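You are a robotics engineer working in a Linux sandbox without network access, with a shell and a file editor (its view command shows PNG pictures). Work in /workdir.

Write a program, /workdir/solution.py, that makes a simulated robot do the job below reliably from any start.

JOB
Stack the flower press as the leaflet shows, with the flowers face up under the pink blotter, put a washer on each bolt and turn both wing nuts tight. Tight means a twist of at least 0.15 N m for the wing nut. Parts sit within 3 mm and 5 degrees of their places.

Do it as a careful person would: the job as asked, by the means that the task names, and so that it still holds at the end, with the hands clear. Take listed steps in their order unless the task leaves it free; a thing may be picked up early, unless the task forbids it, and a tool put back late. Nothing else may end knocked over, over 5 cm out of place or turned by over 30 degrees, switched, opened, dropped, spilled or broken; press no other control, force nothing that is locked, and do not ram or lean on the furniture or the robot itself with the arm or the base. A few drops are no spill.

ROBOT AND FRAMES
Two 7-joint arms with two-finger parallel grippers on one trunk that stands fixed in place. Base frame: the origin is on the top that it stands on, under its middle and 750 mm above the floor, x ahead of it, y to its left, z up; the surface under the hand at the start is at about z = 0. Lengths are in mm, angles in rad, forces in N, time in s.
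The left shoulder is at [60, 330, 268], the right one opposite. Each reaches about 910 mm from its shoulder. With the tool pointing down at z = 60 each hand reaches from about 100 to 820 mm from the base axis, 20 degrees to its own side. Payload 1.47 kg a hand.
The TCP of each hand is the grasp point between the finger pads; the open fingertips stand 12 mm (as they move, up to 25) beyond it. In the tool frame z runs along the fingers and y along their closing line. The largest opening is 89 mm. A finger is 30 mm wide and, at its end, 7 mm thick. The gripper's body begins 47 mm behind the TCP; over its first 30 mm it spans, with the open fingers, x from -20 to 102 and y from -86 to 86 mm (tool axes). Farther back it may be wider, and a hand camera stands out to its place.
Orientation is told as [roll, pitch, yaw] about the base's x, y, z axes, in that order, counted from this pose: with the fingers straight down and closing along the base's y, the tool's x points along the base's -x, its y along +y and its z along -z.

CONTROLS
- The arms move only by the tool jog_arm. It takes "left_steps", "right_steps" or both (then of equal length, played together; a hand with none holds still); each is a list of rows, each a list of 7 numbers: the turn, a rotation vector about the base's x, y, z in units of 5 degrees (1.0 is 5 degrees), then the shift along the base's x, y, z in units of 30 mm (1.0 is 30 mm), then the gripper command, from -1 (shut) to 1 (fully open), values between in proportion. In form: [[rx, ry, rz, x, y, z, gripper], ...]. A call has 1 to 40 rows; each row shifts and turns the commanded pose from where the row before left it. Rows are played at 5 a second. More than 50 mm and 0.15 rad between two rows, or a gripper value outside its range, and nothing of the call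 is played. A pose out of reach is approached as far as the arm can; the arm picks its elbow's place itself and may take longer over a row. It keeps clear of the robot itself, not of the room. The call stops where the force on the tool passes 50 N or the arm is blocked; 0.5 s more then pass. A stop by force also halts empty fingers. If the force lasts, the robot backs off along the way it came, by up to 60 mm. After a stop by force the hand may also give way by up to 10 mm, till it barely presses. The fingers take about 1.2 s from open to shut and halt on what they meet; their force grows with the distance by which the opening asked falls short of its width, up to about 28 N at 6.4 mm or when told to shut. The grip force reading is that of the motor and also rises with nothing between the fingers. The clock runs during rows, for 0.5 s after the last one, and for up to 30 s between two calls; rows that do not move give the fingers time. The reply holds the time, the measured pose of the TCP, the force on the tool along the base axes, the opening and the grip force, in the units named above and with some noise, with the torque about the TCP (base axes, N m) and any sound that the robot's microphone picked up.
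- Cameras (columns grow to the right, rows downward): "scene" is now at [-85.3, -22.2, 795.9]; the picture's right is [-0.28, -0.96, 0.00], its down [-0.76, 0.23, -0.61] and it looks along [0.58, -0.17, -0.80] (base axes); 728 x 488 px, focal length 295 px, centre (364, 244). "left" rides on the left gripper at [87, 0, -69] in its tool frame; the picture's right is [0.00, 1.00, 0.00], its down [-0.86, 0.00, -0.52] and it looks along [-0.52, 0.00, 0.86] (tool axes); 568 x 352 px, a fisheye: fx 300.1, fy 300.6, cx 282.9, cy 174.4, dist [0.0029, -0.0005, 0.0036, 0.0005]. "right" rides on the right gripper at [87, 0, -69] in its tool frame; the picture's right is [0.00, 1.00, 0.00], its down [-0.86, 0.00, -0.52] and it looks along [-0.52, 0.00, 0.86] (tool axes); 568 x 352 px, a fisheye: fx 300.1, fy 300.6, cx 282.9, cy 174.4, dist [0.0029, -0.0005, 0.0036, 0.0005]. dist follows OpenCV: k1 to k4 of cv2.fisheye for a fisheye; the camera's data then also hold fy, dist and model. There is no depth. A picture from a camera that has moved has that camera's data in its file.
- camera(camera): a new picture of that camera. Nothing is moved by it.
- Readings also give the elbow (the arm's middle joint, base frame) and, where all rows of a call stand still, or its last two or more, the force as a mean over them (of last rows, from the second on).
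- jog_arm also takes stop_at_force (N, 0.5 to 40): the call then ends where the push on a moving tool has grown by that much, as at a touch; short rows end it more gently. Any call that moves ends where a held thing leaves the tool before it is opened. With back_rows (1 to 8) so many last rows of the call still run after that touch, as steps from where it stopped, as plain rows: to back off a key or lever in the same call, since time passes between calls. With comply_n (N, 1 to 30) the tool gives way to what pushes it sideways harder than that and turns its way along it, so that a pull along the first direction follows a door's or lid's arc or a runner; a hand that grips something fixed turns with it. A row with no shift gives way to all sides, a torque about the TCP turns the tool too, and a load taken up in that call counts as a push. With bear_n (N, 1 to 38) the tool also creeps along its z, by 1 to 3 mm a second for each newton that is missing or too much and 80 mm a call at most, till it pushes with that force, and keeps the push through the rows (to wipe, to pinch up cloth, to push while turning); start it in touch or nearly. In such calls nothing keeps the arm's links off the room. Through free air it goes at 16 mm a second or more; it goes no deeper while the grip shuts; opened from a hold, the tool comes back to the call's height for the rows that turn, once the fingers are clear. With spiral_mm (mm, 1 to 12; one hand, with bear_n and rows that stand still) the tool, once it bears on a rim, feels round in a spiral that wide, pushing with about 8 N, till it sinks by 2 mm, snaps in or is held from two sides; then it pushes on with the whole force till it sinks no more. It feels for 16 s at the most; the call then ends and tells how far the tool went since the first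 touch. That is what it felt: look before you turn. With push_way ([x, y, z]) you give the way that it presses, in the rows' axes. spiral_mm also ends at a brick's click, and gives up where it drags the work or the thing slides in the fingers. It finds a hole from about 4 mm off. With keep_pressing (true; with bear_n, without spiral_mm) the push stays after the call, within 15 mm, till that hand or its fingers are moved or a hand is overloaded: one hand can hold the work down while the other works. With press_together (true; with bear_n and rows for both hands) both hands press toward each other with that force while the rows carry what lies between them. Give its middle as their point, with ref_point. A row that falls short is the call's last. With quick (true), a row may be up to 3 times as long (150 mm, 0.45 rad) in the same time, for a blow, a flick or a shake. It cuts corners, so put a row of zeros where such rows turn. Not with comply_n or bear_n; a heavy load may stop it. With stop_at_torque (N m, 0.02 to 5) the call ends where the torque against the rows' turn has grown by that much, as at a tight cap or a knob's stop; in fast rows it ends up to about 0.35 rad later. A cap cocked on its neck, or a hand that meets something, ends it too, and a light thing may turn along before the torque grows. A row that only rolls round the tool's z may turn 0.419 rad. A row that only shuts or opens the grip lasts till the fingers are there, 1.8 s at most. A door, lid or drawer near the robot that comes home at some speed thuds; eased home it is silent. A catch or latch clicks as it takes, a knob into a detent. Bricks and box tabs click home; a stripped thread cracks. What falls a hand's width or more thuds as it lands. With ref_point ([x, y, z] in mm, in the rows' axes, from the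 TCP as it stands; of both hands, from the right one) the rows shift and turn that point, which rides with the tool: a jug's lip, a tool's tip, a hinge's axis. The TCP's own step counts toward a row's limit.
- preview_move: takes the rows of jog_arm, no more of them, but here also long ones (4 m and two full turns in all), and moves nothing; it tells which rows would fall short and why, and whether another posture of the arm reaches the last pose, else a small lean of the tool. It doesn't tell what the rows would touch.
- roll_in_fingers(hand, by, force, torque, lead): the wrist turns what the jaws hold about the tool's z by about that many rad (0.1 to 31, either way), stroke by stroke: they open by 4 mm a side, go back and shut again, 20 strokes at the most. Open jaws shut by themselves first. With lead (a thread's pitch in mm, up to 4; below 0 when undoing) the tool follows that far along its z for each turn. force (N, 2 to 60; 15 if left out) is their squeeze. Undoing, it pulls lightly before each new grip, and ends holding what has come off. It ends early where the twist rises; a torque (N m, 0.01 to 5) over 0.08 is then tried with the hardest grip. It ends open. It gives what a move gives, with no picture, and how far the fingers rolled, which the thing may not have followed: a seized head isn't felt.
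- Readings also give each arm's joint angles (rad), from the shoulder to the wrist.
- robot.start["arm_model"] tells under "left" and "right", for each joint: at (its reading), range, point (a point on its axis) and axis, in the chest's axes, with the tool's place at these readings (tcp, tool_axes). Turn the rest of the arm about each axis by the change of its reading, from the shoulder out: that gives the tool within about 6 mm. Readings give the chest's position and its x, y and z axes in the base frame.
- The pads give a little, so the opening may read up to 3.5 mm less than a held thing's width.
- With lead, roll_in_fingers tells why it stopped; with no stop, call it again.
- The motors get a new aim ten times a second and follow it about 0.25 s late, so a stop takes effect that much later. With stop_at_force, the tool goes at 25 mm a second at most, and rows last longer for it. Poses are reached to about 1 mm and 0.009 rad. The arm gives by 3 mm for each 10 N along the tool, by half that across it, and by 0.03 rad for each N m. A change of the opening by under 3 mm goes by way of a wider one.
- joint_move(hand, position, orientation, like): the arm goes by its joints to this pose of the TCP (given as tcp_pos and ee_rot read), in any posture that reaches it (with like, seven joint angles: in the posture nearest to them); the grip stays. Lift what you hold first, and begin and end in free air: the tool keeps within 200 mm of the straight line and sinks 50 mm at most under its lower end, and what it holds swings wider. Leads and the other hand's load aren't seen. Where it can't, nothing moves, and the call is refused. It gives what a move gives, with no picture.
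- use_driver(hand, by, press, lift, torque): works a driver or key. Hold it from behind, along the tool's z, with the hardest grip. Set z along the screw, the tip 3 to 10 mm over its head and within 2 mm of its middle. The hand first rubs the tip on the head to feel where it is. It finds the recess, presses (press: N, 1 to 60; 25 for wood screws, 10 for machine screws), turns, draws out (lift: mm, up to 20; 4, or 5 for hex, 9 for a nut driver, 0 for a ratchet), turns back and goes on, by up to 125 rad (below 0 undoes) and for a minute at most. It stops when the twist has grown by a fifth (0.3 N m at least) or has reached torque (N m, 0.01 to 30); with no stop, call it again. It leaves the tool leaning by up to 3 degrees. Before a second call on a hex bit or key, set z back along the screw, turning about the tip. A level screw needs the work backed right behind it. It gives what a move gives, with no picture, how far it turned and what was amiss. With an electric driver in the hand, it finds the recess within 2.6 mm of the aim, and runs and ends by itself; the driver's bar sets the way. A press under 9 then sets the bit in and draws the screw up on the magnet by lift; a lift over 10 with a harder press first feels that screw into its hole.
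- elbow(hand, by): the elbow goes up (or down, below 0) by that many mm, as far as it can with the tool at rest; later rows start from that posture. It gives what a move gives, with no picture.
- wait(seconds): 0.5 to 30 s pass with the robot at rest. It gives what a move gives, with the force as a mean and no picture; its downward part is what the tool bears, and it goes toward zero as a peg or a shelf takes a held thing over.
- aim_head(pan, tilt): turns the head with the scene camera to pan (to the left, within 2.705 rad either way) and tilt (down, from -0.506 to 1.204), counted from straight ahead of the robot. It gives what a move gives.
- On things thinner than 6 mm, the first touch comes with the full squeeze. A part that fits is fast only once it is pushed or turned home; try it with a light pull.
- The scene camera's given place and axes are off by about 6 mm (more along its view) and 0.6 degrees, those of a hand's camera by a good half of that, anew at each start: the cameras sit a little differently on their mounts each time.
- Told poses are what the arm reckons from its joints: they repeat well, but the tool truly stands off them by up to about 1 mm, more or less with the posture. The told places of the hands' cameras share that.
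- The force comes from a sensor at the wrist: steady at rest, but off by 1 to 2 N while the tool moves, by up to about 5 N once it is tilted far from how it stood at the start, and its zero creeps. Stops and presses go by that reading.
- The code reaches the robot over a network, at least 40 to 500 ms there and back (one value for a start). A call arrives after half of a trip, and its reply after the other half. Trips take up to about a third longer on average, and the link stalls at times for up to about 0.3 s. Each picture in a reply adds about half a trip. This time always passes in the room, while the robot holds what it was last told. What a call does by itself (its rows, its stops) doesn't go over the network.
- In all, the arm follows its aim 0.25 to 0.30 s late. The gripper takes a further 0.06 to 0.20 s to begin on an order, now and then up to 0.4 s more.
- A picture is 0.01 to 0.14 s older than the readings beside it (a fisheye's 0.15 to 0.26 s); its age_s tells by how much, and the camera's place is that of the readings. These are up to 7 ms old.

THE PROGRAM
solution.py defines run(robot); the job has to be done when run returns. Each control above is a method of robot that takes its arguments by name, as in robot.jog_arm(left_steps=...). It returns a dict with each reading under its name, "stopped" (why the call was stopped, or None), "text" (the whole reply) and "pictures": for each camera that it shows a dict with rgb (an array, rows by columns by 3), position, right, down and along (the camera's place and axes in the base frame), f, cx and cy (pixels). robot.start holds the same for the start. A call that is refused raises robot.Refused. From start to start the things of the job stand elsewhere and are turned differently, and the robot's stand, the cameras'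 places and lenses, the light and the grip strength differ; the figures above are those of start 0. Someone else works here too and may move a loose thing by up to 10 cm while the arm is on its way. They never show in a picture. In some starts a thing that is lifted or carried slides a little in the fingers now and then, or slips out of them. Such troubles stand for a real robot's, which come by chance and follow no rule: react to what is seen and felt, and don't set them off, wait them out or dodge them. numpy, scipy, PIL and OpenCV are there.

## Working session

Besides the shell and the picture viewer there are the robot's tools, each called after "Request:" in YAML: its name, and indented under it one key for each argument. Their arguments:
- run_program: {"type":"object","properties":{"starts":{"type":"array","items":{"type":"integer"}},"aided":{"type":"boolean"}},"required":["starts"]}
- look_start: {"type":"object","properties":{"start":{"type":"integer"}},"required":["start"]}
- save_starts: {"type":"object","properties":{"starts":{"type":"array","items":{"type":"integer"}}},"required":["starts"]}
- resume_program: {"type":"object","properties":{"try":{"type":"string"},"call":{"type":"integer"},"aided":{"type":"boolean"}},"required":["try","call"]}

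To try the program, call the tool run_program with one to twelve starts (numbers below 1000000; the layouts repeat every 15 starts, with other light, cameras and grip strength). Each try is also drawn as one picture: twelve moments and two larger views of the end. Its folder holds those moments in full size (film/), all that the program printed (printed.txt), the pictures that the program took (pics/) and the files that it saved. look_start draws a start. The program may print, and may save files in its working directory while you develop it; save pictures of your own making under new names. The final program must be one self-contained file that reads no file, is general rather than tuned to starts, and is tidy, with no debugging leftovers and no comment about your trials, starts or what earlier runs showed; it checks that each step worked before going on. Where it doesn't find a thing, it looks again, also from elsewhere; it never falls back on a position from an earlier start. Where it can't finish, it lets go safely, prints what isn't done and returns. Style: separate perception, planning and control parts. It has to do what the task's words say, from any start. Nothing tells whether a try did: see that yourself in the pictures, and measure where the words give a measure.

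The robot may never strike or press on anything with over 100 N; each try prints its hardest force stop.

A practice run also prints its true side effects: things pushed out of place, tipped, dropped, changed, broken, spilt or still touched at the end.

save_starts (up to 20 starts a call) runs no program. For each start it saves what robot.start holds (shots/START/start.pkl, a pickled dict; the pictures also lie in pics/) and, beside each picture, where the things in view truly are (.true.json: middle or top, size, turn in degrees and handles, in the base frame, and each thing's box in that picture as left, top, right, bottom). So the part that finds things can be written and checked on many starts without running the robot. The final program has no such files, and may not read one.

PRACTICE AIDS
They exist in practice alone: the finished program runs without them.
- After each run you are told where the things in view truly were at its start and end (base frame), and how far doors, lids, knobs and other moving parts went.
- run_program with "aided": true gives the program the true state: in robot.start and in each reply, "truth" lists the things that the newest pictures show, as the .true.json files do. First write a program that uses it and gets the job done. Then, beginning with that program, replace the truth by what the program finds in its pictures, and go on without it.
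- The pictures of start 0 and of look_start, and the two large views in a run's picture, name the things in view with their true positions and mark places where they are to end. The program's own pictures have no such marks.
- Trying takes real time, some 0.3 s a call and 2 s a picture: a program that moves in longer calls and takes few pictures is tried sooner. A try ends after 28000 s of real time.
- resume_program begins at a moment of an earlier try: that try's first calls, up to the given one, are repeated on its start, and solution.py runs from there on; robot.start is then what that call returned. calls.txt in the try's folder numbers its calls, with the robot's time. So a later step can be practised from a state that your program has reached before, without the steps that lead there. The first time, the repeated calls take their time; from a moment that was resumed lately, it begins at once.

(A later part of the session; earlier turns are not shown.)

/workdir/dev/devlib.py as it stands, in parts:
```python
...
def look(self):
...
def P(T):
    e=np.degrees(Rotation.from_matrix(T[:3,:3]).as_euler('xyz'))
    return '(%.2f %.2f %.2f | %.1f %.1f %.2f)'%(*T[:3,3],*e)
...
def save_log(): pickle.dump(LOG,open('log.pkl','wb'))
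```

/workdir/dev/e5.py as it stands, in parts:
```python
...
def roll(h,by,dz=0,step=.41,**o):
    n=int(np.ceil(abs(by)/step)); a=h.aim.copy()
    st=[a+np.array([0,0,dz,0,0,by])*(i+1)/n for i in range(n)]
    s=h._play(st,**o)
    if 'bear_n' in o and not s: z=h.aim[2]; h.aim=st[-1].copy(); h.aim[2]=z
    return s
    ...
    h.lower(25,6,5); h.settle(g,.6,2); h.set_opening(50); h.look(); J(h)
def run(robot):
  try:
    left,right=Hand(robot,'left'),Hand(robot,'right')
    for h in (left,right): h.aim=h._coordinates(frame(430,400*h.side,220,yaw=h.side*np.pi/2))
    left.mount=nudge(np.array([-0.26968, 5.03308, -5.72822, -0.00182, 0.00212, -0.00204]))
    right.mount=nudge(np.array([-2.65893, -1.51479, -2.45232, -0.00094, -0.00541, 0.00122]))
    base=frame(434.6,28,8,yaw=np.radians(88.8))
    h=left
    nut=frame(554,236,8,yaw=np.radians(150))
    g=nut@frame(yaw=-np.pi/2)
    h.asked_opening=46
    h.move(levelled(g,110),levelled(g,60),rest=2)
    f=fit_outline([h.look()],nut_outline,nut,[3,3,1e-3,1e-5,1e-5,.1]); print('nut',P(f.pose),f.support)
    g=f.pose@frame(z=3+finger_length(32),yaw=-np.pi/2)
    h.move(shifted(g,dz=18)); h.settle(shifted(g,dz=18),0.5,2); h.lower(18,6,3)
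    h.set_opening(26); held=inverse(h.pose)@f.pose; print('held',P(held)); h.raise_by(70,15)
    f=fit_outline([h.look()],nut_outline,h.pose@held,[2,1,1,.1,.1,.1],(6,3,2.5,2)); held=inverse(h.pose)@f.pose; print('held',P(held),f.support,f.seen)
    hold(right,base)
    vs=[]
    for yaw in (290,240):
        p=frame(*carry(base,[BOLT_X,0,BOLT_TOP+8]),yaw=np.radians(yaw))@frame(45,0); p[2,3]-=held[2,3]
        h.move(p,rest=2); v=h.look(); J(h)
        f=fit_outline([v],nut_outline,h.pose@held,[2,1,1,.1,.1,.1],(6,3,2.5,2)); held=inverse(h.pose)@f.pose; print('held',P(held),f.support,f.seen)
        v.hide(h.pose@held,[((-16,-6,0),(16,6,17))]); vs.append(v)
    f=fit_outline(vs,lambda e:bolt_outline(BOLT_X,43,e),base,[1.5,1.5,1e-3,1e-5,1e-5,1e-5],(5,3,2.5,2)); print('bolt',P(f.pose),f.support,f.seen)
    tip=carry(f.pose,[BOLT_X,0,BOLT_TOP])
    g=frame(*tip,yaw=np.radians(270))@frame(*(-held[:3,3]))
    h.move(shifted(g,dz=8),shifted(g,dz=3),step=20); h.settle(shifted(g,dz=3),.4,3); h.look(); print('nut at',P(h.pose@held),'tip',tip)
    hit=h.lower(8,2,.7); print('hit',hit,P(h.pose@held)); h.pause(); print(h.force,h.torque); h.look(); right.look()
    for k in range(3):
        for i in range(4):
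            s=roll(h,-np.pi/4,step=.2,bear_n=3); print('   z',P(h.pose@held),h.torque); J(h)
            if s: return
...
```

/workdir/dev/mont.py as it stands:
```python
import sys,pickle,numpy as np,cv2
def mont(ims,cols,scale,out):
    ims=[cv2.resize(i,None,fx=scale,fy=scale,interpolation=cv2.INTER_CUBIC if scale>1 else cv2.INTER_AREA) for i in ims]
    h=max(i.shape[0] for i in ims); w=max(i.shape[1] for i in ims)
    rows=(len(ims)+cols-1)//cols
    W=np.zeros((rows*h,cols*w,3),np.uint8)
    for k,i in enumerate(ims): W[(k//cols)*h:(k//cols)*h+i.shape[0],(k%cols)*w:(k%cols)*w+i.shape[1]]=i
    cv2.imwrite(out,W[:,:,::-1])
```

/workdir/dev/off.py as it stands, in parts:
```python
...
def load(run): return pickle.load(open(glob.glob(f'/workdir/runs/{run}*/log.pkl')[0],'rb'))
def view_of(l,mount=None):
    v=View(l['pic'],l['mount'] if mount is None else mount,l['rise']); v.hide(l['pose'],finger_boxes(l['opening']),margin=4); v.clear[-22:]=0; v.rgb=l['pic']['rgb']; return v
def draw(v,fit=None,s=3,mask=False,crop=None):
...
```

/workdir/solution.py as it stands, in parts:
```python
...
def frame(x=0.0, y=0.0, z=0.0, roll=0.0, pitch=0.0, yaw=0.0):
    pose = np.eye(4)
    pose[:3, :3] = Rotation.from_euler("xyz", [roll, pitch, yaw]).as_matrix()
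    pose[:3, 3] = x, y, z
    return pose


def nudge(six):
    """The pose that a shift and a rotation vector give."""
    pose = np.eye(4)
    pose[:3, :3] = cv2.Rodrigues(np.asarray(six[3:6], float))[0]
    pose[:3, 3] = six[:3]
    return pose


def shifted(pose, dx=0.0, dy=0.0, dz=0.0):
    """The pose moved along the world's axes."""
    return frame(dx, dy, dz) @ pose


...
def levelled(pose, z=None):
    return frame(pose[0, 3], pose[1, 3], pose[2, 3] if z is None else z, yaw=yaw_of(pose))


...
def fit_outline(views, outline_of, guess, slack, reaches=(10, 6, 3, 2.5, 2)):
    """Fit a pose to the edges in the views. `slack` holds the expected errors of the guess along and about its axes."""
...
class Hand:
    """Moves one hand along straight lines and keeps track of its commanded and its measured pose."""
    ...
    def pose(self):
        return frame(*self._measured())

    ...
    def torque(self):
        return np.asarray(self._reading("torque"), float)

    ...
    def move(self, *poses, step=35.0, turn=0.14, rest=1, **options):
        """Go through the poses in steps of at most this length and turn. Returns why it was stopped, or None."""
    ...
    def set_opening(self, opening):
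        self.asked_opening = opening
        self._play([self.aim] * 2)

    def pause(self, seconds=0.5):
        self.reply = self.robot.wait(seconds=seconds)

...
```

```bash
cd /workdir && cat runs/008_start0/printed.txt | cut -c1-220 | head -70; python - <<'E'
exec(open('/workdir/dev/off.py').read())
L=load('008')
mont([L[i]['pic']['rgb'] for i in (0,1,2,3,4,6,7,8,9,11,15,16)],3,.85,'/workdir/pics/m0.png')
E
```

```text
   . 274 l n11 (555.00 236.60 60.80 | -0.3 0.1 60.22) w46.1 g0 F[0.0, -0.4, -0.2] Tz0.01   
   pic 0 left ['run', '<module>']
nut (554.18 236.62 8.00 | -0.0 -0.0 150.01) 1.0
   . 275 l n2 (555.00 237.20 54.70 | -0.3 0.1 60.22) w46.1 g0 F[0.4, -0.2, -0.1] Tz0.00   
   . 276 l n1 (553.50 236.70 53.50 | -0.2 0.1 60.22) w46.1 g0 F[0.1, -0.6, 0.0] Tz0.01   
   . 276 l n1 (554.70 236.30 53.40 | -0.3 0.1 59.70) w46.1 g0 F[-0.3, -0.5, -0.5] Tz0.01   
   . 278 l n6 (554.90 236.60 38.10 | -0.1 0.0 59.70) w46.4 g1 F[-1.3, 1.2, 4.3] Tz0.01 {'stop_at_force': 6}  
   . 280 l n2 (554.70 236.70 39.70 | 0.2 0.0 59.82) w32.0 g22 F[-4.0, 2.0, 9.6] Tz0.02   
held (-0.33 0.28 -31.70 | 0.0 0.2 90.19)
   . 282 l n6 (554.20 236.90 105.70 | -0.3 0.2 59.70) w32.0 g22 F[-0.2, -0.5, -0.4] Tz0.00   
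   pic 1 left ['run', '<module>']
held (-0.48 0.37 -30.92 | 1.0 0.5 88.62) 0.9680851063829787 94.0
   . 286 r n16 (433.00 -42.10 61.20 | 0.0 59.7 -91.33) w70.1 g0 F[0.5, 0.2, -0.4] Tz0.04   
joints right [-69.0, 99.0, 69.0, 138.0, -80.0, 29.0, -38.0] [206.0, -580.9, 203.0]
   pic 2 right ['hold', 'run']
   . 288 r n5 (432.90 -42.40 35.70 | -0.0 59.7 -91.21) w70.1 g0 F[0.5, 0.0, -0.2] Tz0.04 {'stop_at_force': 6}  
   . 288 r n1 (433.60 -43.70 35.80 | -0.0 59.7 -91.21) w70.1 g0 F[0.3, 0.4, -0.4] Tz0.01   
   . 290 r n2 (433.50 -43.60 35.90 | -0.0 59.7 -91.21) w51.8 g5 F[0.1, 0.4, -0.2] Tz0.01   
   pic 3 right ['hold', 'run']
joints right [-69.0, 100.0, 66.0, 136.0, -81.0, 27.0, -40.0] [206.1, -578.9, 194.1]
   . 297 l n31 (453.30 47.60 102.90 | -0.3 -0.1 -69.90) w32.0 g22 F[-0.2, -0.2, -0.2] Tz0.00   
   pic 4 left ['run', '<module>']
joints left [165.0, -20.0, -127.0, 123.0, -22.0, 47.0, 161.0] [197.9, 324.1, 532.0]
held (-1.07 -0.19 -30.63 | 0.5 -1.5 92.03) 0.946236559139785 93.0
   . 300 l n9 (415.20 51.60 102.70 | 0.0 0.1 -119.81) w32.0 g21 F[0.2, -0.2, -0.8] Tz0.01   
   pic 5 left ['run', '<module>']
joints left [149.0, -21.0, -110.0, 130.0, -28.0, 47.0, 118.0] [188.9, 349.2, 536.0]
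held (-0.63 -0.20 -31.03 | 1.9 -1.2 90.41) 0.9565217391304348 92.0
bolt (434.54 27.20 8.00 | -0.0 -0.0 88.80) 0.9411764705882353 34.0
   . 302 l n6 (437.90 89.60 98.00 | 0.0 0.1 -89.90) w32.0 g22 F[-0.2, -0.3, -0.3] Tz0.00   
   . 302 l n1 (436.60 88.60 96.90 | 0.0 0.1 -90.01) w32.0 g21 F[-0.1, 0.0, -0.6] Tz0.01   
   . 303 l n1 (436.50 88.50 95.80 | 0.0 0.1 -90.01) w32.0 g22 F[0.1, -0.3, -0.3] Tz0.01   
   . 304 l n1 (435.40 88.70 96.60 | 0.0 0.1 -89.90) w32.0 g22 F[-0.2, -0.1, -0.4] Tz0.01   
   pic 6 left ['run', '<module>']
nut at (435.20 89.39 65.57 | 2.0 -1.2 0.51) tip [435.83386754  89.18583637  62.00000168]
   . 307 l n12 (436.00 88.80 88.90 | 0.0 0.1 -90.01) w32.0 g21 F[0.1, -0.1, 0.1] Tz0.02 {'stop_at_force': 2} stopped in row 12 (left hand): the force on the tool changed by as much as was asked; the commanded pose now l 
hit True (435.80 89.49 57.87 | 2.0 -1.2 0.39)
[ 0.  -0.1 -0.1] [0.02 0.01 0.02]
   pic 7 left ['run', '<module>']
   pic 8 right ['run', '<module>']
   . 310 l n4 (435.70 89.00 88.60 | 0.0 0.1 -134.87) w32.0 g22 F[-0.6, 0.7, 2.3] Tz0.02 {'bear_n': 3}  
   z (436.05 89.64 57.57 | 2.0 -1.2 -44.47) [0.11 0.04 0.02]
joints left [142.0, -26.0, -108.0, 131.0, -35.0, 46.0, 103.0] [202.0, 377.0, 525.0]
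   . 311 l n4 (435.60 89.00 88.40 | -0.2 0.3 179.91) w32.0 g21 F[-0.7, 1.7, 0.5] Tz0.03 {'bear_n': 3}  
   z (436.39 89.33 57.37 | 2.2 -0.9 -89.69) [ 0.12 -0.02  0.03]
joints left [138.0, -34.0, -102.0, 130.0, -45.0, 52.0, 65.0] [224.0, 407.0, 503.9]
   . 313 l n4 (435.70 89.40 87.80 | -0.5 0.1 135.33) w32.0 g22 F[-0.8, 3.2, 3.0] Tz0.03 {'bear_n': 3}  
   z (436.51 89.28 56.77 | 1.9 -0.6 -134.26) [ 0.14 -0.02  0.03]
joints left [136.0, -42.0, -98.0, 129.0, -53.0, 58.0, 25.0] [242.9, 433.0, 479.1]
   . 314 l n4 (436.00 89.40 87.70 | -0.4 -0.2 90.01) w32.0 g21 F[0.1, 2.5, 0.1] Tz0.04 {'bear_n': 3}  
   z (436.42 88.89 56.67 | 1.7 -0.8 -179.58) [0.05 0.   0.04]
joints left [135.0, -50.0, -95.0, 128.0, -59.0, 63.0, -16.0] [258.1, 452.8, 452.9]
   pic 9 left ['run', '<module>']
   pic 10 right ['run', '<module>']
nut (435.84 88.33 57.05 | 0.6 0.8 179.05) (-1.19 0.38 -30.65 | 0.8 0.4 89.04) 0.9042553191489362 94.0
   . 316 l n2 (436.10 88.40 87.30 | -0.3 0.3 90.01) w44.2 g0 F[0.0, -0.5, -0.3] Tz0.01   
   . 318 l n8 (435.60 88.50 86.90 | 0.1 0.0 -89.73) w44.2 g0 F[-0.4, -0.3, -0.2] Tz0.01   
   pic 11 left ['run', '<module>']
   . 320 l n2 (435.90 88.60 87.10 | 0.1 0.0 -89.90) w32.0 g22 F[-0.3, -0.2, 0.0] Tz0.01   
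   . 322 l n4 (435.40 88.50 86.90 | -0.2 0.3 -135.10) w32.0 g22 F[-1.5, 1.1, 2.8] Tz0.03 {'bear_n': 3}  
   z (435.73 89.29 55.87 | 2.2 -0.9 -44.70) [0.06 0.   0.03]
joints left [143.0, -26.0, -109.0, 131.0, -35.0, 47.0, 103.0] [204.0, 377.0, 524.0]
   . 323 l n4 (435.40 89.00 86.70 | -0.3 0.2 -179.79) w32.0 g22 F[-1.7, 2.8, 2.7] Tz0.04 {'bear_n': 3}  
   z (436.16 89.36 55.67 | 2.1 -0.9 -89.39) [ 0.01 -0.07  0.04]
joints left [138.0, -34.0, -103.0, 130.0, -45.0, 52.0, 65.0] [225.0, 407.9, 502.9]
   . 324 l n4 (435.70 89.30 86.60 | -0.4 0.1 135.22) w32.0 g21 F[-1.5, 2.2, 2.5] Tz0.03 {'bear_n': 3}  
   z (436.49 89.11 55.57 | 2.0 -0.8 -134.38) [ 0.1  -0.04  0.03]
joints left [136.0, -43.0, -98.0, 129.0, -53.0, 58.0, 25.0] [243.9, 434.1, 477.8]
   . 326 l n4 (436.40 89.60 86.00 | -0.1 0.0 90.07) w32.0 g22 F[-1.2, 2.6, 1.7] Tz0.02 {'bear_n': 3}  
   z (436.67 88.97 54.97 | 1.9 -1.0 -179.53) [ 0.09 -0.05  0.02]
```

View /workdir/pics/m0.png

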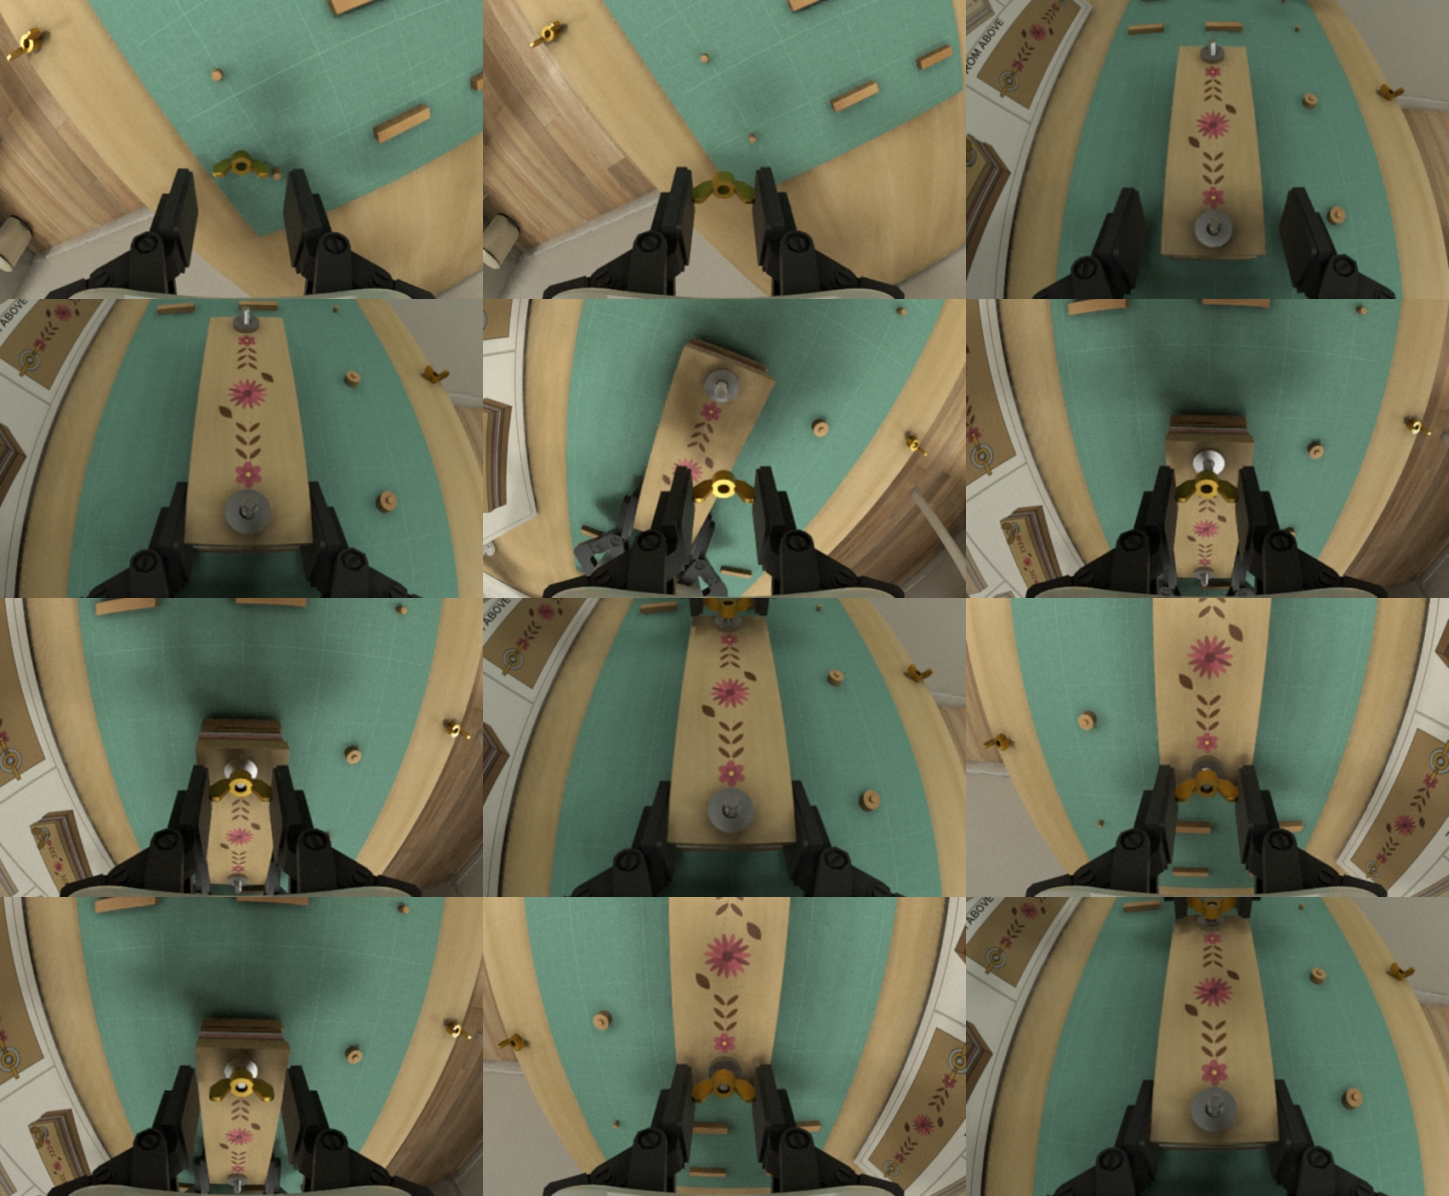

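View /workdir/runs/008_start0/film.png

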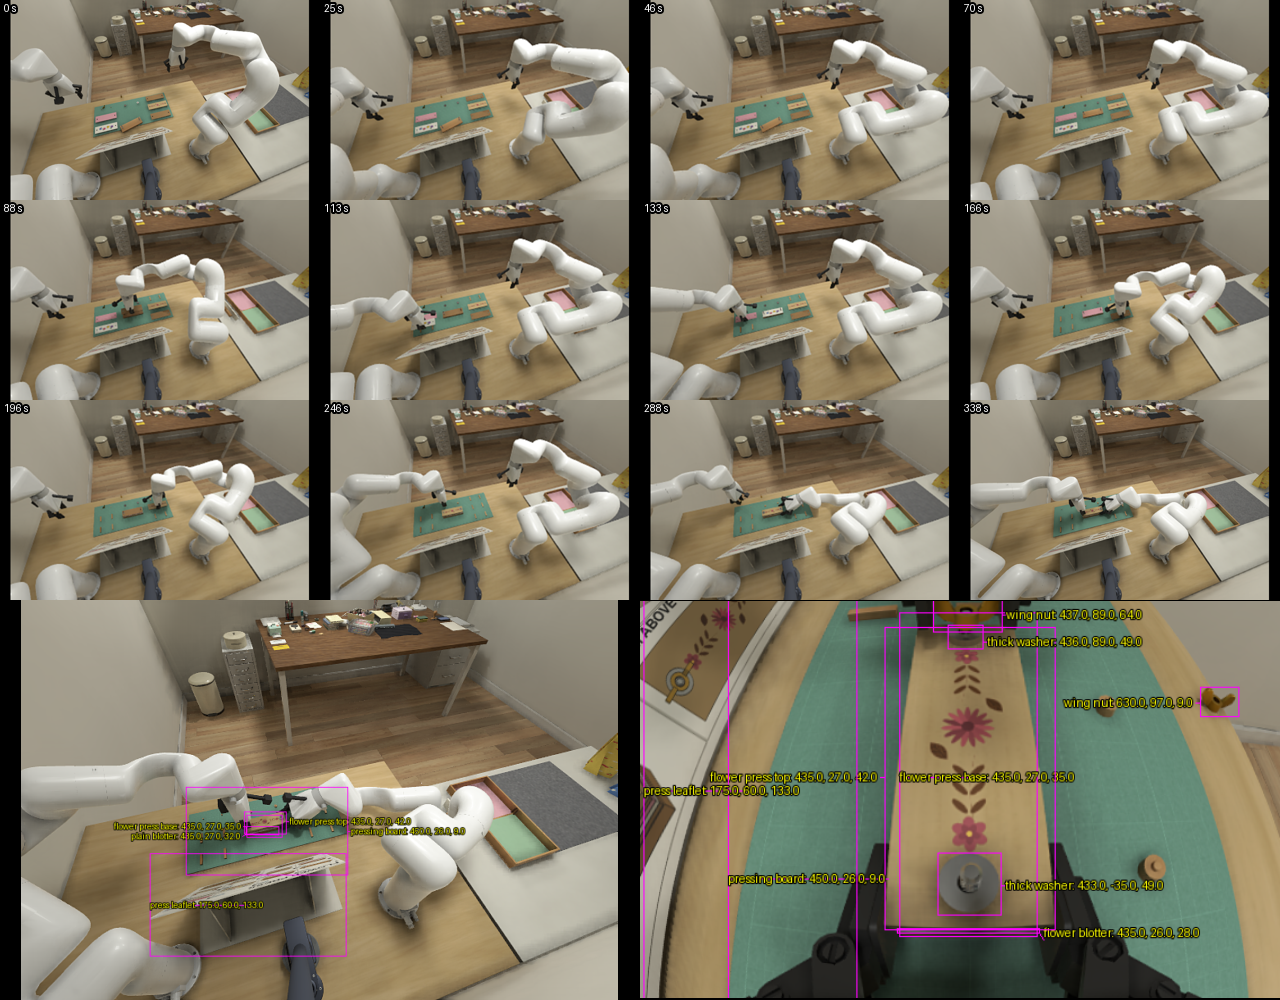

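```bash
cd /workdir && tail -3 runs/008_start0/calls.txt && sed -i 's/(s or .."*)\[:110\]/(s or "")[-150:]/' dev/devlib.py && grep -n "150:" dev/devlib.py | head -2; python - <<'E'
s=open('/workdir/dev/e5.py').read()
s=s[:s.index('def run(robot)')]+'''def run(robot):
  try:
    left,right=Hand(robot,'left'),Hand(robot,'right')
    left.mount=nudge(np.array([-0.26968, 5.03308, -5.72822, -0.00182, 0.00212, -0.00204]))
    right.mount=nudge(np.array([-2.65893, -1.51479, -2.45232, -0.00094, -0.00541, 0.00122]))
    right.asked_opening=50
    h=left; h.aim[3:5]=0; h.aim[5]=np.pi/2
    nut=frame(436,88.5,55.8,yaw=np.pi)
    for k in range(14):
        h.set_opening(42); roll(h,np.pi,dz=0)
        if k%3==0:
            f=fit_outline([h.look()],nut_outline,nut,[1,1,2,.03,.03,.2],(6,3,2.5,2)); nut=f.pose; print('nut',P(nut),f.support)
        h.set_opening(26)
        s=roll(h,-np.pi,step=.3,stop_at_torque=.1)
        if s: print(h.reply['text']); break
        h.move(shifted(frame(*h.aim),dz=-.5),rest=0)
    h.pause(); print(h.torque,h.force); h.look(); right.look()
    for i in range(8):
        s=roll(h,-.06,step=.06); h.pause(); print('T',h.torque,h.force)
        if abs(h.torque[2])>.3: break
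    f=fit_outline([h.look()],nut_outline,levelled(h.pose@frame(yaw=np.pi/2),51),[1,1,2,.03,.03,.2],(6,3,2.5,2)); nut=f.pose; print('nut',P(nut),f.support)
    h.set_opening(44)
    f=fit_outline([h.look()],nut_outline,nut,[1,1,2,.03,.03,.2],(6,3,2.5,2)); nut=f.pose; print('nut',P(nut),f.support)
  finally: save_log()
'''
open('/workdir/dev/e6.py','w').write(s)
E
cat src/*.py dev/devlib.py dev/e6.py > solution.py
```

```text
257 337.9 s jog_arm
258 337.9 s camera
259 338.0 s camera
30:    print('   . %.0f %s n%d %s w%.1f g%.0f F%s Tz%.2f %s %s %s'%(r['time_s'],self.name[0],len(stations),P(self.pose),self.opening,r[self.name+'_grip_force'],self.force.tolist(),self.torque[2],o or '',(s or "")[-150:],extra or ''))
```

Request:
resume_program:
  try: "008_start0"
  call: 259
  aided: true

```text
start 0: the program ran to its end; ended at 460 s after 80 calls; force stops 0; side effects: press base is still touched; press top is still touched; picture: runs/009_start0/film.png
truly, at the start (base frame, mm): flower press base middle [344.0, 52.0, 35.0], turned -76.0 degrees; corrugated spacer middle [534.0, -170.0, 18.0], turned 89.0 degrees; flower blotter middle [367.0, 222.0, 18.0], turned 89.0 degrees; plain blotter middle [453.0, 221.0, 18.0], turned 89.0 degrees; corrugated spacer middle [362.0, -168.0, 18.0], turned 89.0 degrees; flower press top middle [448.0, -169.0, 21.0], turned 89.0 degrees; thick washer middle [520.0, -25.0, 17.0], turned 89.0 degrees; thick washer middle [521.0, 75.0, 17.0], turned 89.0 degrees; wing nut middle [554.0, 236.0, 17.0], turned -30.0 degrees; wing nut middle [630.0, 97.0, 9.0], turned 175.0 degrees; pressing board middle [450.0, 26.0, 9.0], turned 89.0 degrees; press leaflet middle [175.0, 60.0, 133.0], turned 90.0 degrees
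truly, at the end (base frame, mm): flower press base middle [435.0, 27.0, 35.0], turned -91.0 degrees; corrugated spacer middle [435.0, 27.0, 24.0], turned 89.0 degrees; flower blotter middle [435.0, 26.0, 28.0], turned 89.0 degrees; plain blotter middle [435.0, 28.0, 32.0], turned 89.0 degrees; corrugated spacer middle [435.0, 28.0, 36.0], turned 89.0 degrees; flower press top middle [435.0, 27.0, 42.0], turned 89.0 degrees; thick washer middle [433.0, -35.0, 49.0], turned 89.0 degrees; thick washer middle [436.0, 89.0, 48.0], turned 90.0 degrees; wing nut middle [437.0, 89.0, 59.0], turned -88.0 degrees; wing nut middle [630.0, 97.0, 9.0], turned 175.0 degrees; pressing board middle [450.0, 26.0, 9.0], turned 89.0 degrees; press leaflet middle [175.0, 60.0, 133.0], turned 90.0 degrees
 0.3 -158.88) w32.0 g21 F[-0.3, 0.1, 0.1] Tz-0.03 {'stop_at_torque': 0.1} stopped in row 5 (left hand): the torque grew by the amount asked; the commanded pose is now the measured one 
time_s: 441.3
left_tcp_pos: [435.6, 88.5, 79.2]
left_ee_rot: [0.0, 0.005, -2.773]
left_ft_force: [-0.3, 0.1, 0.1]
left_torque: [0.05, 0.08, -0.03]
left_width: 32.0
left_grip_force: 21.0
left_joint angles: [2.454, -0.565, -1.845, 2.271, -0.757, 0.857, 1.484]
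left_elbow: [223.0, 398.0, 508.1]
right_tcp_pos: [433.5, -43.7, 36.0]
right_ee_rot: [-0.002, 1.042, -1.593]
right_ft_force: [0.5, 0.4, -0.5]
right_torque: [0.07, 0.1, 0.08]
right_width: 51.8
right_grip_force: 8.1
right_joint angles: [-1.204, 1.747, 1.145, 2.381, -1.401, 0.469, -0.705]
right_elbow: [207.0, -579.0, 194.9]
left joints allow a turn about the tool's z of: [4.887, -1.92]
chest position: [-0.2, -0.0, 268.1]
chest axes: [[1.0, 0.0, 0.0], [0.0, 1.0, 0.0], [0.0, 0.0, 1.0]]
head pan, tilt: [-0.29, 0.92]
stopped in row 5 (left hand): the torque grew by the amount asked; the commanded pose is now the measured one
[ 0.06  0.03 -0.01] [-0.1 -0.7 -0.3]
   pic 4 left ['run', '<module>']
   pic 5 right ['run', '<module>']
   . 443 l n1 (435.60 88.60 79.20 | -0.0 0.3 -162.09) w32.0 g21 F[-0.4, -0.6, -0.1] Tz0.08   
T [ 0.06 -0.01  0.05] [ 0.  -0.2  0. ]
   . 445 l n1 (435.70 88.70 79.20 | 0.0 0.3 -165.70) w32.0 g22 F[-0.1, -0.7, -0.7] Tz0.06   
T [0.05 0.01 0.04] [ 0.  -0.1 -0.5]
   . 447 l n1 (435.70 88.70 79.20 | 0.0 0.3 -169.02) w32.0 g21 F[-0.3, -0.1, -0.4] Tz0.08   
T [0.05 0.02 0.06] [ 0.2  0.  -0.1]
   . 449 l n1 (435.70 88.70 79.20 | 0.0 0.3 -172.40) w32.0 g21 F[0.5, -0.7, -0.1] Tz0.11   
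T [0.07 0.   0.06] [ 0.  -0.5 -0.4]
   . 451 l n1 (435.70 88.80 79.20 | 0.0 0.3 -175.90) w32.0 g21 F[0.1, -0.2, 0.0] Tz0.09   
T [-0.01  0.    0.06] [-0.1  0.2  0. ]
   . 453 l n1 (435.70 88.80 79.10 | 0.0 0.3 -179.39) w32.0 g22 F[-0.4, -0.7, -0.5] Tz0.12   
T [ 0.03 -0.02  0.07] [ 0.  -0.2 -0.2]
   . 455 l n1 (435.80 88.90 79.10 | 0.0 0.4 177.50) w32.0 g22 F[-0.3, -0.2, -0.1] Tz0.18   
T [ 0.05 -0.02  0.16] [ 0.2 -0.2 -0.1]
   . 457 l n1 (435.70 88.90 79.10 | 0.0 0.4 173.72) w32.0 g17 F[-0.1, -0.2, -0.6] Tz0.12   
T [ 0.04 -0.04  0.09] [-0.1 -0.4 -0.4]
   pic 6 left ['run', '<module>']
nut (437.68 88.31 51.91 | 0.7 -0.4 -88.25) 0.6978021978021978
   . 460 l n2 (435.70 88.90 79.10 | 0.0 0.4 173.61) w43.5 g0 F[-0.3, -0.3, -0.5] Tz0.02   
   pic 7 left ['run', '<module>']
nut (437.05 88.42 51.28 | -0.5 -0.1 -87.94) 0.743801652892562
```

```bash
cd /workdir && cat runs/009_start0/printed.txt | cut -c1-180 | head -56; cat runs/009_start0/calls.txt | tail -82 | awk '{printf "%s %s %s; ", $1,$2,$4}'; python - <<'E'
exec(open('/workdir/dev/off.py').read())
L=load('009')
mont([draw(view_of(L[i]),None,3,False,(284,215,75)) for i in (3,4,6,7)],4,.85,'/workdir/pics/m0.png')
E
```

```text
   . 340 l n2 (436.60 89.50 84.80 | -0.2 -0.2 89.90) w41.6 g0 F[-0.2, -0.4, -0.5] Tz0.01   
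   . 342 l n8 (436.40 88.50 84.50 | -0.2 0.1 -89.78) w41.6 g0 F[-0.3, -0.3, -0.4] Tz0.01   
   pic 0 left ['run', '<module>']
nut (436.14 89.28 56.17 | -0.3 -0.3 -179.79) 0.9256198347107438
   . 344 l n2 (436.10 88.60 84.70 | -0.2 0.0 -89.78) w32.0 g22 F[0.2, -0.4, 0.0] Tz0.02   
   . 347 l n11 (436.10 89.00 84.60 | -0.3 -0.1 90.01) w32.0 g22 F[0.2, 2.6, -0.3] Tz0.03 {'stop_at_torque': 0.1}  
   . 348 l n1 (436.30 89.40 84.40 | -0.3 -0.2 89.90) w32.0 g21 F[-1.0, 3.7, 1.5] Tz0.02   
   . 350 l n2 (436.40 89.40 84.40 | -0.3 -0.2 89.78) w41.6 g0 F[-0.2, -0.2, -0.4] Tz0.01   
   . 352 l n8 (436.20 88.10 83.50 | -0.2 0.2 -89.50) w41.6 g0 F[-0.4, -0.2, -0.4] Tz0.00   
   . 354 l n2 (436.20 88.20 83.90 | -0.2 0.1 -89.90) w32.0 g21 F[-0.3, -0.5, 0.0] Tz0.01   
   . 357 l n11 (436.50 89.40 83.70 | -0.3 -0.1 89.95) w32.0 g21 F[-0.1, 3.1, 0.0] Tz0.03 {'stop_at_torque': 0.1}  
   . 358 l n1 (436.60 89.40 83.70 | -0.3 -0.1 89.90) w32.0 g22 F[-0.5, 2.5, -0.2] Tz0.02   
   . 360 l n2 (435.80 88.20 83.10 | -0.3 -0.1 89.90) w41.6 g0 F[-0.2, -0.1, -0.4] Tz0.01   
   . 362 l n8 (436.00 88.20 83.50 | 0.0 0.1 -89.78) w41.6 g0 F[0.0, -0.3, 0.0] Tz0.02   
   . 364 l n2 (436.10 88.20 83.40 | -0.1 0.1 -89.78) w32.0 g21 F[0.2, -0.3, -0.3] Tz0.01   
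   . 367 l n11 (436.60 89.30 83.30 | -0.2 0.1 89.90) w32.0 g22 F[0.0, 2.9, 0.0] Tz-0.01 {'stop_at_torque': 0.1}  
   . 368 l n1 (436.60 89.20 83.30 | -0.2 0.0 89.90) w32.0 g22 F[0.0, 2.6, -0.1] Tz-0.01   
   . 369 l n2 (436.30 88.70 82.50 | -0.2 0.0 90.13) w41.6 g0 F[-0.2, -0.8, -0.2] Tz0.01   
   . 371 l n8 (435.90 88.80 82.90 | -0.3 0.0 -89.61) w41.6 g0 F[-0.2, -0.3, -0.2] Tz0.01   
   pic 1 left ['run', '<module>']
nut (435.64 89.34 54.56 | 0.2 0.1 -179.69) 0.9338842975206612
   . 374 l n2 (436.20 88.50 83.50 | -0.3 -0.1 -89.84) w32.0 g22 F[0.0, -0.4, 0.0] Tz0.01   
   . 376 l n11 (436.00 88.90 83.00 | -0.3 -0.1 90.18) w32.0 g22 F[0.0, 2.2, -0.1] Tz0.03 {'stop_at_torque': 0.1}  
   . 377 l n1 (436.10 88.90 82.90 | -0.3 -0.1 90.13) w32.0 g21 F[-0.3, 2.5, -0.3] Tz0.01   
   . 378 l n2 (436.00 88.20 81.80 | -0.3 -0.1 90.13) w41.6 g0 F[0.0, -0.2, -0.3] Tz0.01   
   . 381 l n8 (435.80 88.60 82.10 | -0.3 0.1 -89.61) w41.6 g0 F[0.2, -0.4, -0.5] Tz0.01   
   . 383 l n2 (436.20 88.60 82.30 | -0.3 0.0 -89.73) w32.0 g21 F[0.6, -0.3, -0.1] Tz0.02   
   . 386 l n11 (436.10 89.20 82.00 | -0.3 -0.1 90.01) w32.0 g22 F[0.8, 1.9, 0.0] Tz0.04 {'stop_at_torque': 0.1}  
   . 386 l n1 (436.10 89.20 82.10 | -0.3 -0.1 90.01) w32.0 g22 F[0.6, 2.1, -0.1] Tz0.03   
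   . 388 l n2 (435.70 88.10 81.90 | -0.3 -0.1 90.01) w41.6 g0 F[0.0, -0.3, 0.0] Tz0.02   
   . 390 l n8 (435.70 89.10 82.10 | -0.3 -0.1 -89.27) w41.6 g0 F[-0.1, -0.5, -0.4] Tz0.01   
   . 392 l n2 (435.90 88.10 82.30 | -0.3 -0.1 -89.78) w32.0 g21 F[0.2, -0.4, 0.2] Tz0.02   
   . 394 l n11 (436.00 89.10 82.00 | -0.3 -0.2 90.41) w32.0 g21 F[0.4, 3.2, 0.5] Tz0.01 {'stop_at_torque': 0.1}  
   . 395 l n1 (436.20 89.10 81.70 | -0.3 -0.2 90.41) w32.0 g21 F[-0.7, 3.7, 1.6] Tz0.01   
   . 397 l n2 (436.10 89.20 81.60 | -0.3 -0.1 90.41) w41.6 g0 F[-0.2, -0.5, -0.4] Tz0.01   
   . 399 l n8 (435.90 88.30 81.70 | -0.3 0.1 -89.61) w41.6 g0 F[0.2, -0.4, -0.2] Tz0.01   
   pic 2 left ['run', '<module>']
nut (436.22 89.52 53.77 | 0.5 -0.2 -179.74) 0.940677966101695
   . 401 l n2 (436.00 88.60 80.80 | -0.3 0.1 -89.78) w32.0 g22 F[0.3, -0.2, 0.1] Tz0.03   
   . 404 l n11 (436.40 88.90 81.10 | -0.3 -0.1 90.41) w31.7 g21 F[0.2, 2.0, -0.4] Tz0.02 {'stop_at_torque': 0.1}  
   . 405 l n1 (436.40 88.90 81.10 | -0.3 -0.1 90.41) w31.7 g21 F[0.3, 1.9, -0.3] Tz0.01   
   . 406 l n2 (436.30 87.90 81.20 | -0.3 -0.1 90.41) w41.6 g0 F[-0.1, -0.3, -0.3] Tz0.02   
   . 408 l n8 (435.20 87.80 81.30 | -0.1 0.1 -89.61) w41.6 g0 F[-0.1, -0.5, -0.1] Tz0.01   
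   . 410 l n2 (435.80 88.40 81.40 | -0.1 0.1 -89.61) w32.0 g22 F[-0.4, 0.6, 2.9] Tz0.02   
   . 413 l n11 (436.10 89.10 81.00 | -0.3 -0.1 90.13) w32.0 g21 F[0.1, 2.2, -0.2] Tz0.04 {'stop_at_torque': 0.1}  
   . 414 l n1 (436.20 89.10 80.90 | -0.3 -0.1 90.13) w32.0 g21 F[0.3, 2.2, -0.4] Tz0.03   
   . 416 l n2 (435.90 88.20 79.90 | -0.3 -0.1 90.13) w41.6 g0 F[-0.1, -0.3, -0.5] Tz0.02   
   . 418 l n8 (435.60 88.60 80.20 | -0.1 0.0 -89.50) w41.6 g0 F[0.3, -0.6, 0.1] Tz0.01   
   . 420 l n2 (435.90 88.70 80.20 | -0.1 0.1 -89.50) w32.0 g21 F[0.2, -0.2, 0.1] Tz0.02   
   . 422 l n11 (436.10 89.00 79.90 | -0.2 0.1 90.24) w32.0 g21 F[0.1, 2.0, -0.2] Tz0.02 {'stop_at_torque': 0.1}  
   . 423 l n1 (436.00 88.90 79.90 | -0.2 0.1 90.30) w32.0 g21 F[0.4, 2.1, -0.5] Tz0.01   
   . 424 l n2 (435.90 87.70 79.90 | -0.2 0.1 90.30) w41.6 g0 F[0.0, -0.4, -0.4] Tz0.01   
   . 427 l n8 (435.60 89.20 79.50 | -0.3 0.0 -89.38) w41.6 g0 F[-0.1, 0.1, -0.1] Tz0.01   
   pic 3 left ['run', '<module>']
nut (435.79 89.07 52.19 | 1.5 0.0 -179.39) 0.8362068965517241
   . 429 l n2 (435.80 88.90 79.60 | -0.3 0.0 -89.61) w32.0 g21 F[-0.1, -0.3, 0.0] Tz0.02   
258 337.9 camera; 259 338.0 camera; 260 339.9 jog_arm; 261 342.1 jog_arm; 262 342.1 camera; 263 344.2 jog_arm; 264 347.4 jog_arm; 265 348.2 jog_arm; 266 349.9 jog_arm; 267 352.1 jog_arm; 268 354.2 jog_arm; 269 357.4 jog_arm; 270 358.3 jog_arm; 271 359.7 jog_arm; 272 362.0 jog_arm; 273 364.0 jog_arm; 274 366.9 jog_arm; 275 367.7 jog_arm; 276 368.9 jog_arm; 277 371.2 jog_arm; 278 371.2 camera; 279 373.5 jog_arm; 280 376.3 jog_arm; 281 377.1 jog_arm; 282 378.5 jog_arm; 283 380.7 jog_arm; 284 382.9 jog_arm; 285 385.7 jog_arm; 286 386.5 jog_arm; 287 387.9 jog_arm; 288 390.1 jog_arm; 289 391.6 jog_arm; 290 394.4 jog_arm; 291 395.2 jog_arm; 292 397.0 jog_arm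; 293 399.2 jog_arm; 294 399.3 camera; 295 401.3 jog_arm; 296 404.1 jog_arm; 297 404.9 jog_arm; 298 406.1 jog_arm; 299 408.4 jog_arm; 300 410.5 jog_arm; 301 413.4 jog_arm; 302 414.2 jog_arm; 303 415.6 jog_arm; 304 418.1 jog_arm; 305 419.5 jog_arm; 306 422.3 jog_arm; 307 423.1 jog_arm; 308 424.3 jog_arm; 309 426.6 jog_arm; 310 426.6 camera; 311 428.7 jog_arm; 312 433.5 jog_arm; 313 434.3 jog_arm; 314 435.5 jog_arm; 315 437.7 jog_arm; 316 439.1 jog_arm; 317 441.3 jog_arm; 318 442.4 wait; 319 442.4 camera; 320 442.5 camera; 321 443.4 jog_arm; 322 444.4 wait; 323 445.2 jog_arm; 324 446.3 wait; 325 447.1 jog_arm; 326 448.1 wait; 327 449.0 jog_arm; 328 450.0 wait; 329 450.8 jog_arm; 330 451.9 wait; 331 452.7 jog_arm; 332 453.8 wait; 333 454.6 jog_arm; 334 455.6 wait; 335 457.2 jog_arm; 336 458.2 wait; 337 458.3 camera; 338 459.8 jog_arm; 339 459.8 camera; 
```

View /workdir/pics/m0.png

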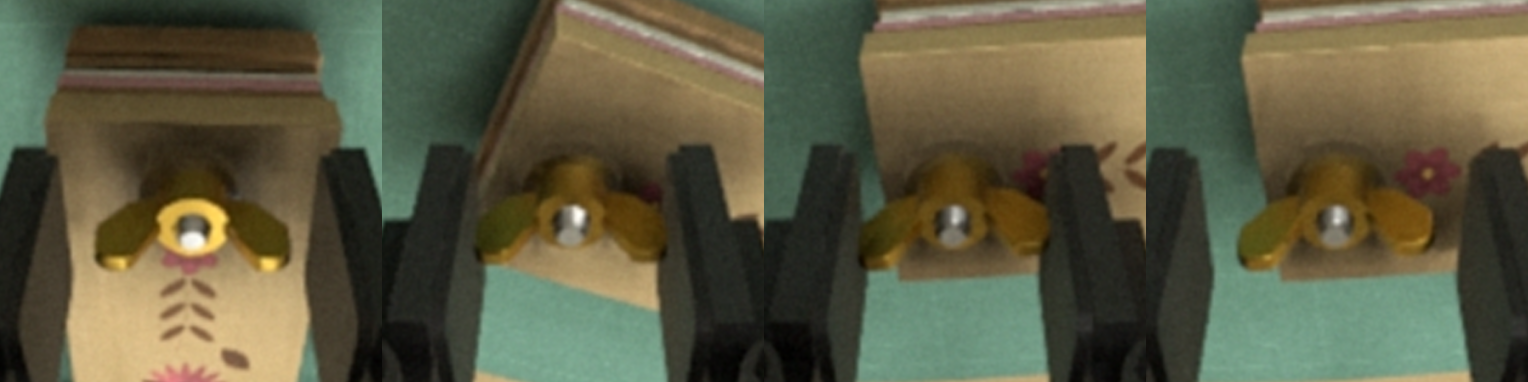

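```bash
cd /workdir && python - <<'E'
s=open('/workdir/dev/e5.py').read()
s=s[:s.index('def run(robot)')]+'''def run(robot):
  try:
    left,right=Hand(robot,'left'),Hand(robot,'right')
    left.mount=nudge(np.array([-0.26968, 5.03308, -5.72822, -0.00182, 0.00212, -0.00204]))
    right.mount=nudge(np.array([-2.65893, -1.51479, -2.45232, -0.00094, -0.00541, 0.00122]))
    right.asked_opening=50
    h=left; h.asked_opening=44
    h.move(frame(436.2,88.7,79.5,yaw=np.radians(272)),turn=.14)
    h.set_opening(13.5); h.look()
    for i in range(22):
        s=roll(h,-.05,step=.06); h.pause(); print('T',round(np.degrees(h.aim[5]),1),h.torque,h.force,right.robot is None or h.reply['right_ft_force'],[l for l in h.reply['text'].split('\\n') if 'sound' in l or 'hear' in l])
        if i%4==3: h.look(); print([(t['centre'],t['yaw']) for t in h.truth if t['name'] in('wing nut','flower press base')])
        if abs(h.torque[2])>.9: break
    h.look(); print([(t['centre'],t['yaw']) for t in h.truth if t['name'] in('wing nut','flower press base')])
    roll(h,.2,step=.1); h.set_opening(44); h.look(); print([(t['centre'],t['yaw']) for t in h.truth if t['name'] in('wing nut','flower press base')])
  finally: save_log()
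'''
open('/workdir/dev/e6.py','w').write(s)
E
cat src/*.py dev/devlib.py dev/e6.py > solution.py
```

```text
(no output)
```

Request:
resume_program:
  try: "009_start0"
  call: 339
  aided: true

```text
start 0: the program ran to its end; ended at 512 s after 56 calls; force stops 0; side effects: press base is still touched; press top is still touched; picture: runs/010_start0/film.png
truly, at the start (base frame, mm): flower press base middle [344.0, 52.0, 35.0], turned -76.0 degrees; corrugated spacer middle [534.0, -170.0, 18.0], turned 89.0 degrees; flower blotter middle [367.0, 222.0, 18.0], turned 89.0 degrees; plain blotter middle [453.0, 221.0, 18.0], turned 89.0 degrees; corrugated spacer middle [362.0, -168.0, 18.0], turned 89.0 degrees; flower press top middle [448.0, -169.0, 21.0], turned 89.0 degrees; thick washer middle [520.0, -25.0, 17.0], turned 89.0 degrees; thick washer middle [521.0, 75.0, 17.0], turned 89.0 degrees; wing nut middle [554.0, 236.0, 17.0], turned -30.0 degrees; wing nut middle [630.0, 97.0, 9.0], turned 175.0 degrees; pressing board middle [450.0, 26.0, 9.0], turned 89.0 degrees; press leaflet middle [175.0, 60.0, 133.0], turned 90.0 degrees
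truly, at the end (base frame, mm): flower press base middle [436.0, 27.0, 35.0], turned -92.0 degrees; corrugated spacer middle [436.0, 27.0, 24.0], turned 88.0 degrees; flower blotter middle [436.0, 26.0, 28.0], turned 88.0 degrees; plain blotter middle [436.0, 28.0, 32.0], turned 88.0 degrees; corrugated spacer middle [436.0, 28.0, 36.0], turned 88.0 degrees; flower press top middle [436.0, 27.0, 42.0], turned 88.0 degrees; thick washer middle [433.0, -34.0, 49.0], turned 88.0 degrees; thick washer middle [438.0, 89.0, 48.0], turned 89.0 degrees; wing nut middle [438.0, 89.0, 59.0], turned -90.0 degrees; wing nut middle [630.0, 97.0, 9.0], turned 175.0 degrees; pressing board middle [450.0, 26.0, 9.0], turned 89.0 degrees; press leaflet middle [175.0, 60.0, 133.0], turned 90.0 degrees
.3 0.0 -121.30) w19.2 g17 F[2.8, -1.5, 0.1] Tz0.49   
T 237.6 [ 0.03 -0.1   0.47] [ 2.9 -1.4 -0.1] [-2.0, 0.9, -0.4] []
   pic 3 left ['run', '<module>']
[([435.0, 27.0, 35.0], -92.0), ([436.0, 89.0, 59.0], -89.0), ([630.0, 97.0, 9.0], 175.0)]
   . 490 l n1 (436.80 88.90 79.30 | 0.2 0.0 -124.10) w20.5 g20 F[3.1, -0.4, -0.2] Tz0.56   
T 234.8 [ 0.01 -0.11  0.53] [ 3.  -0.2  0. ] [-2.2, 1.1, -0.2] []
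   . 493 l n1 (436.80 88.90 79.30 | 0.0 0.0 -126.80) w21.8 g28 F[2.9, -1.6, -0.3] Tz0.61   
T 231.9 [ 0.   -0.11  0.6 ] [ 2.8 -1.6 -0.3] [-2.3, 1.5, -0.2] []
   . 495 l n1 (437.20 88.50 79.40 | 0.1 0.1 -129.32) w22.4 g28 F[3.4, -1.7, -0.3] Tz0.76   
T 229.0 [ 0.05 -0.06  0.73] [ 3.2 -1.6 -0.1] [-3.0, 1.4, -0.2] []
   . 497 l n1 (437.00 88.80 79.50 | 0.1 -0.1 -132.41) w23.7 g27 F[4.0, -1.6, -0.3] Tz0.74   
T 226.2 [ 0.02 -0.09  0.68] [ 3.4 -1.5 -0.1] [-3.3, 1.7, -0.2] []
   pic 4 left ['run', '<module>']
[([435.0, 28.0, 36.0], -93.0), ([437.0, 90.0, 59.0], -90.0), ([630.0, 97.0, 9.0], 175.0)]
   . 499 l n1 (437.30 88.60 79.60 | 0.3 0.0 -135.39) w24.3 g28 F[3.3, -2.2, -0.4] Tz0.71   
T 223.3 [ 0.04 -0.08  0.67] [ 3.  -2.4 -0.3] [-2.6, 2.1, -0.2] []
   . 501 l n1 (437.30 88.40 79.60 | 0.4 0.0 -138.20) w25.6 g28 F[3.1, -2.2, 0.1] Tz0.68   
T 220.4 [ 0.03 -0.13  0.67] [ 2.9 -2.3  0.1] [-2.5, 2.2, 0.0] []
   . 502 l n1 (436.70 88.30 79.70 | 0.2 0.1 -141.12) w26.2 g28 F[3.2, -2.6, -0.3] Tz0.64   
T 217.6 [-0.06 -0.07  0.63] [ 3.2 -2.1 -0.2] [-2.6, 2.2, 0.0] []
   . 504 l n1 (436.50 88.40 79.80 | 0.2 -0.1 -143.93) w27.2 g28 F[2.4, -2.4, -0.1] Tz0.60   
T 214.7 [-0.01 -0.07  0.59] [ 2.6 -2.5  0.1] [-2.2, 2.7, 0.1] []
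   pic 5 left ['run', '<module>']
[([436.0, 28.0, 36.0], -93.0), ([439.0, 90.0, 59.0], -90.0), ([630.0, 97.0, 9.0], 175.0)]
   . 506 l n1 (436.40 88.20 79.80 | 0.3 0.0 -147.14) w28.2 g28 F[2.7, -2.5, 0.1] Tz0.60   
T 211.8 [0.   0.01 0.54] [ 2.6 -2.3  0.3] [-2.0, 2.7, -0.3] []
   . 508 l n1 (435.90 87.90 79.50 | 0.4 -0.1 -150.00) w28.8 g28 F[2.5, -2.0, -0.2] Tz0.55   
T 209.0 [ 0.05 -0.04  0.51] [ 2.5 -2.1 -0.2] [-1.8, 2.2, -0.2] []
   pic 6 left ['run', '<module>']
[([436.0, 28.0, 36.0], -93.0), ([439.0, 90.0, 59.0], -90.0), ([630.0, 97.0, 9.0], 175.0)]
   . 510 l n2 (435.60 87.50 79.60 | 0.3 -0.2 -139.40) w25.9 g28 F[1.2, -3.4, -0.1] Tz0.35   
   . 512 l n2 (435.40 88.50 79.70 | -0.0 0.2 -139.40) w43.5 g0 F[0.2, -0.4, -0.4] Tz0.01   
   pic 7 left ['run', '<module>']
[([436.0, 27.0, 35.0], -92.0), ([438.0, 89.0, 59.0], -90.0), ([630.0, 97.0, 9.0], 175.0)]
```

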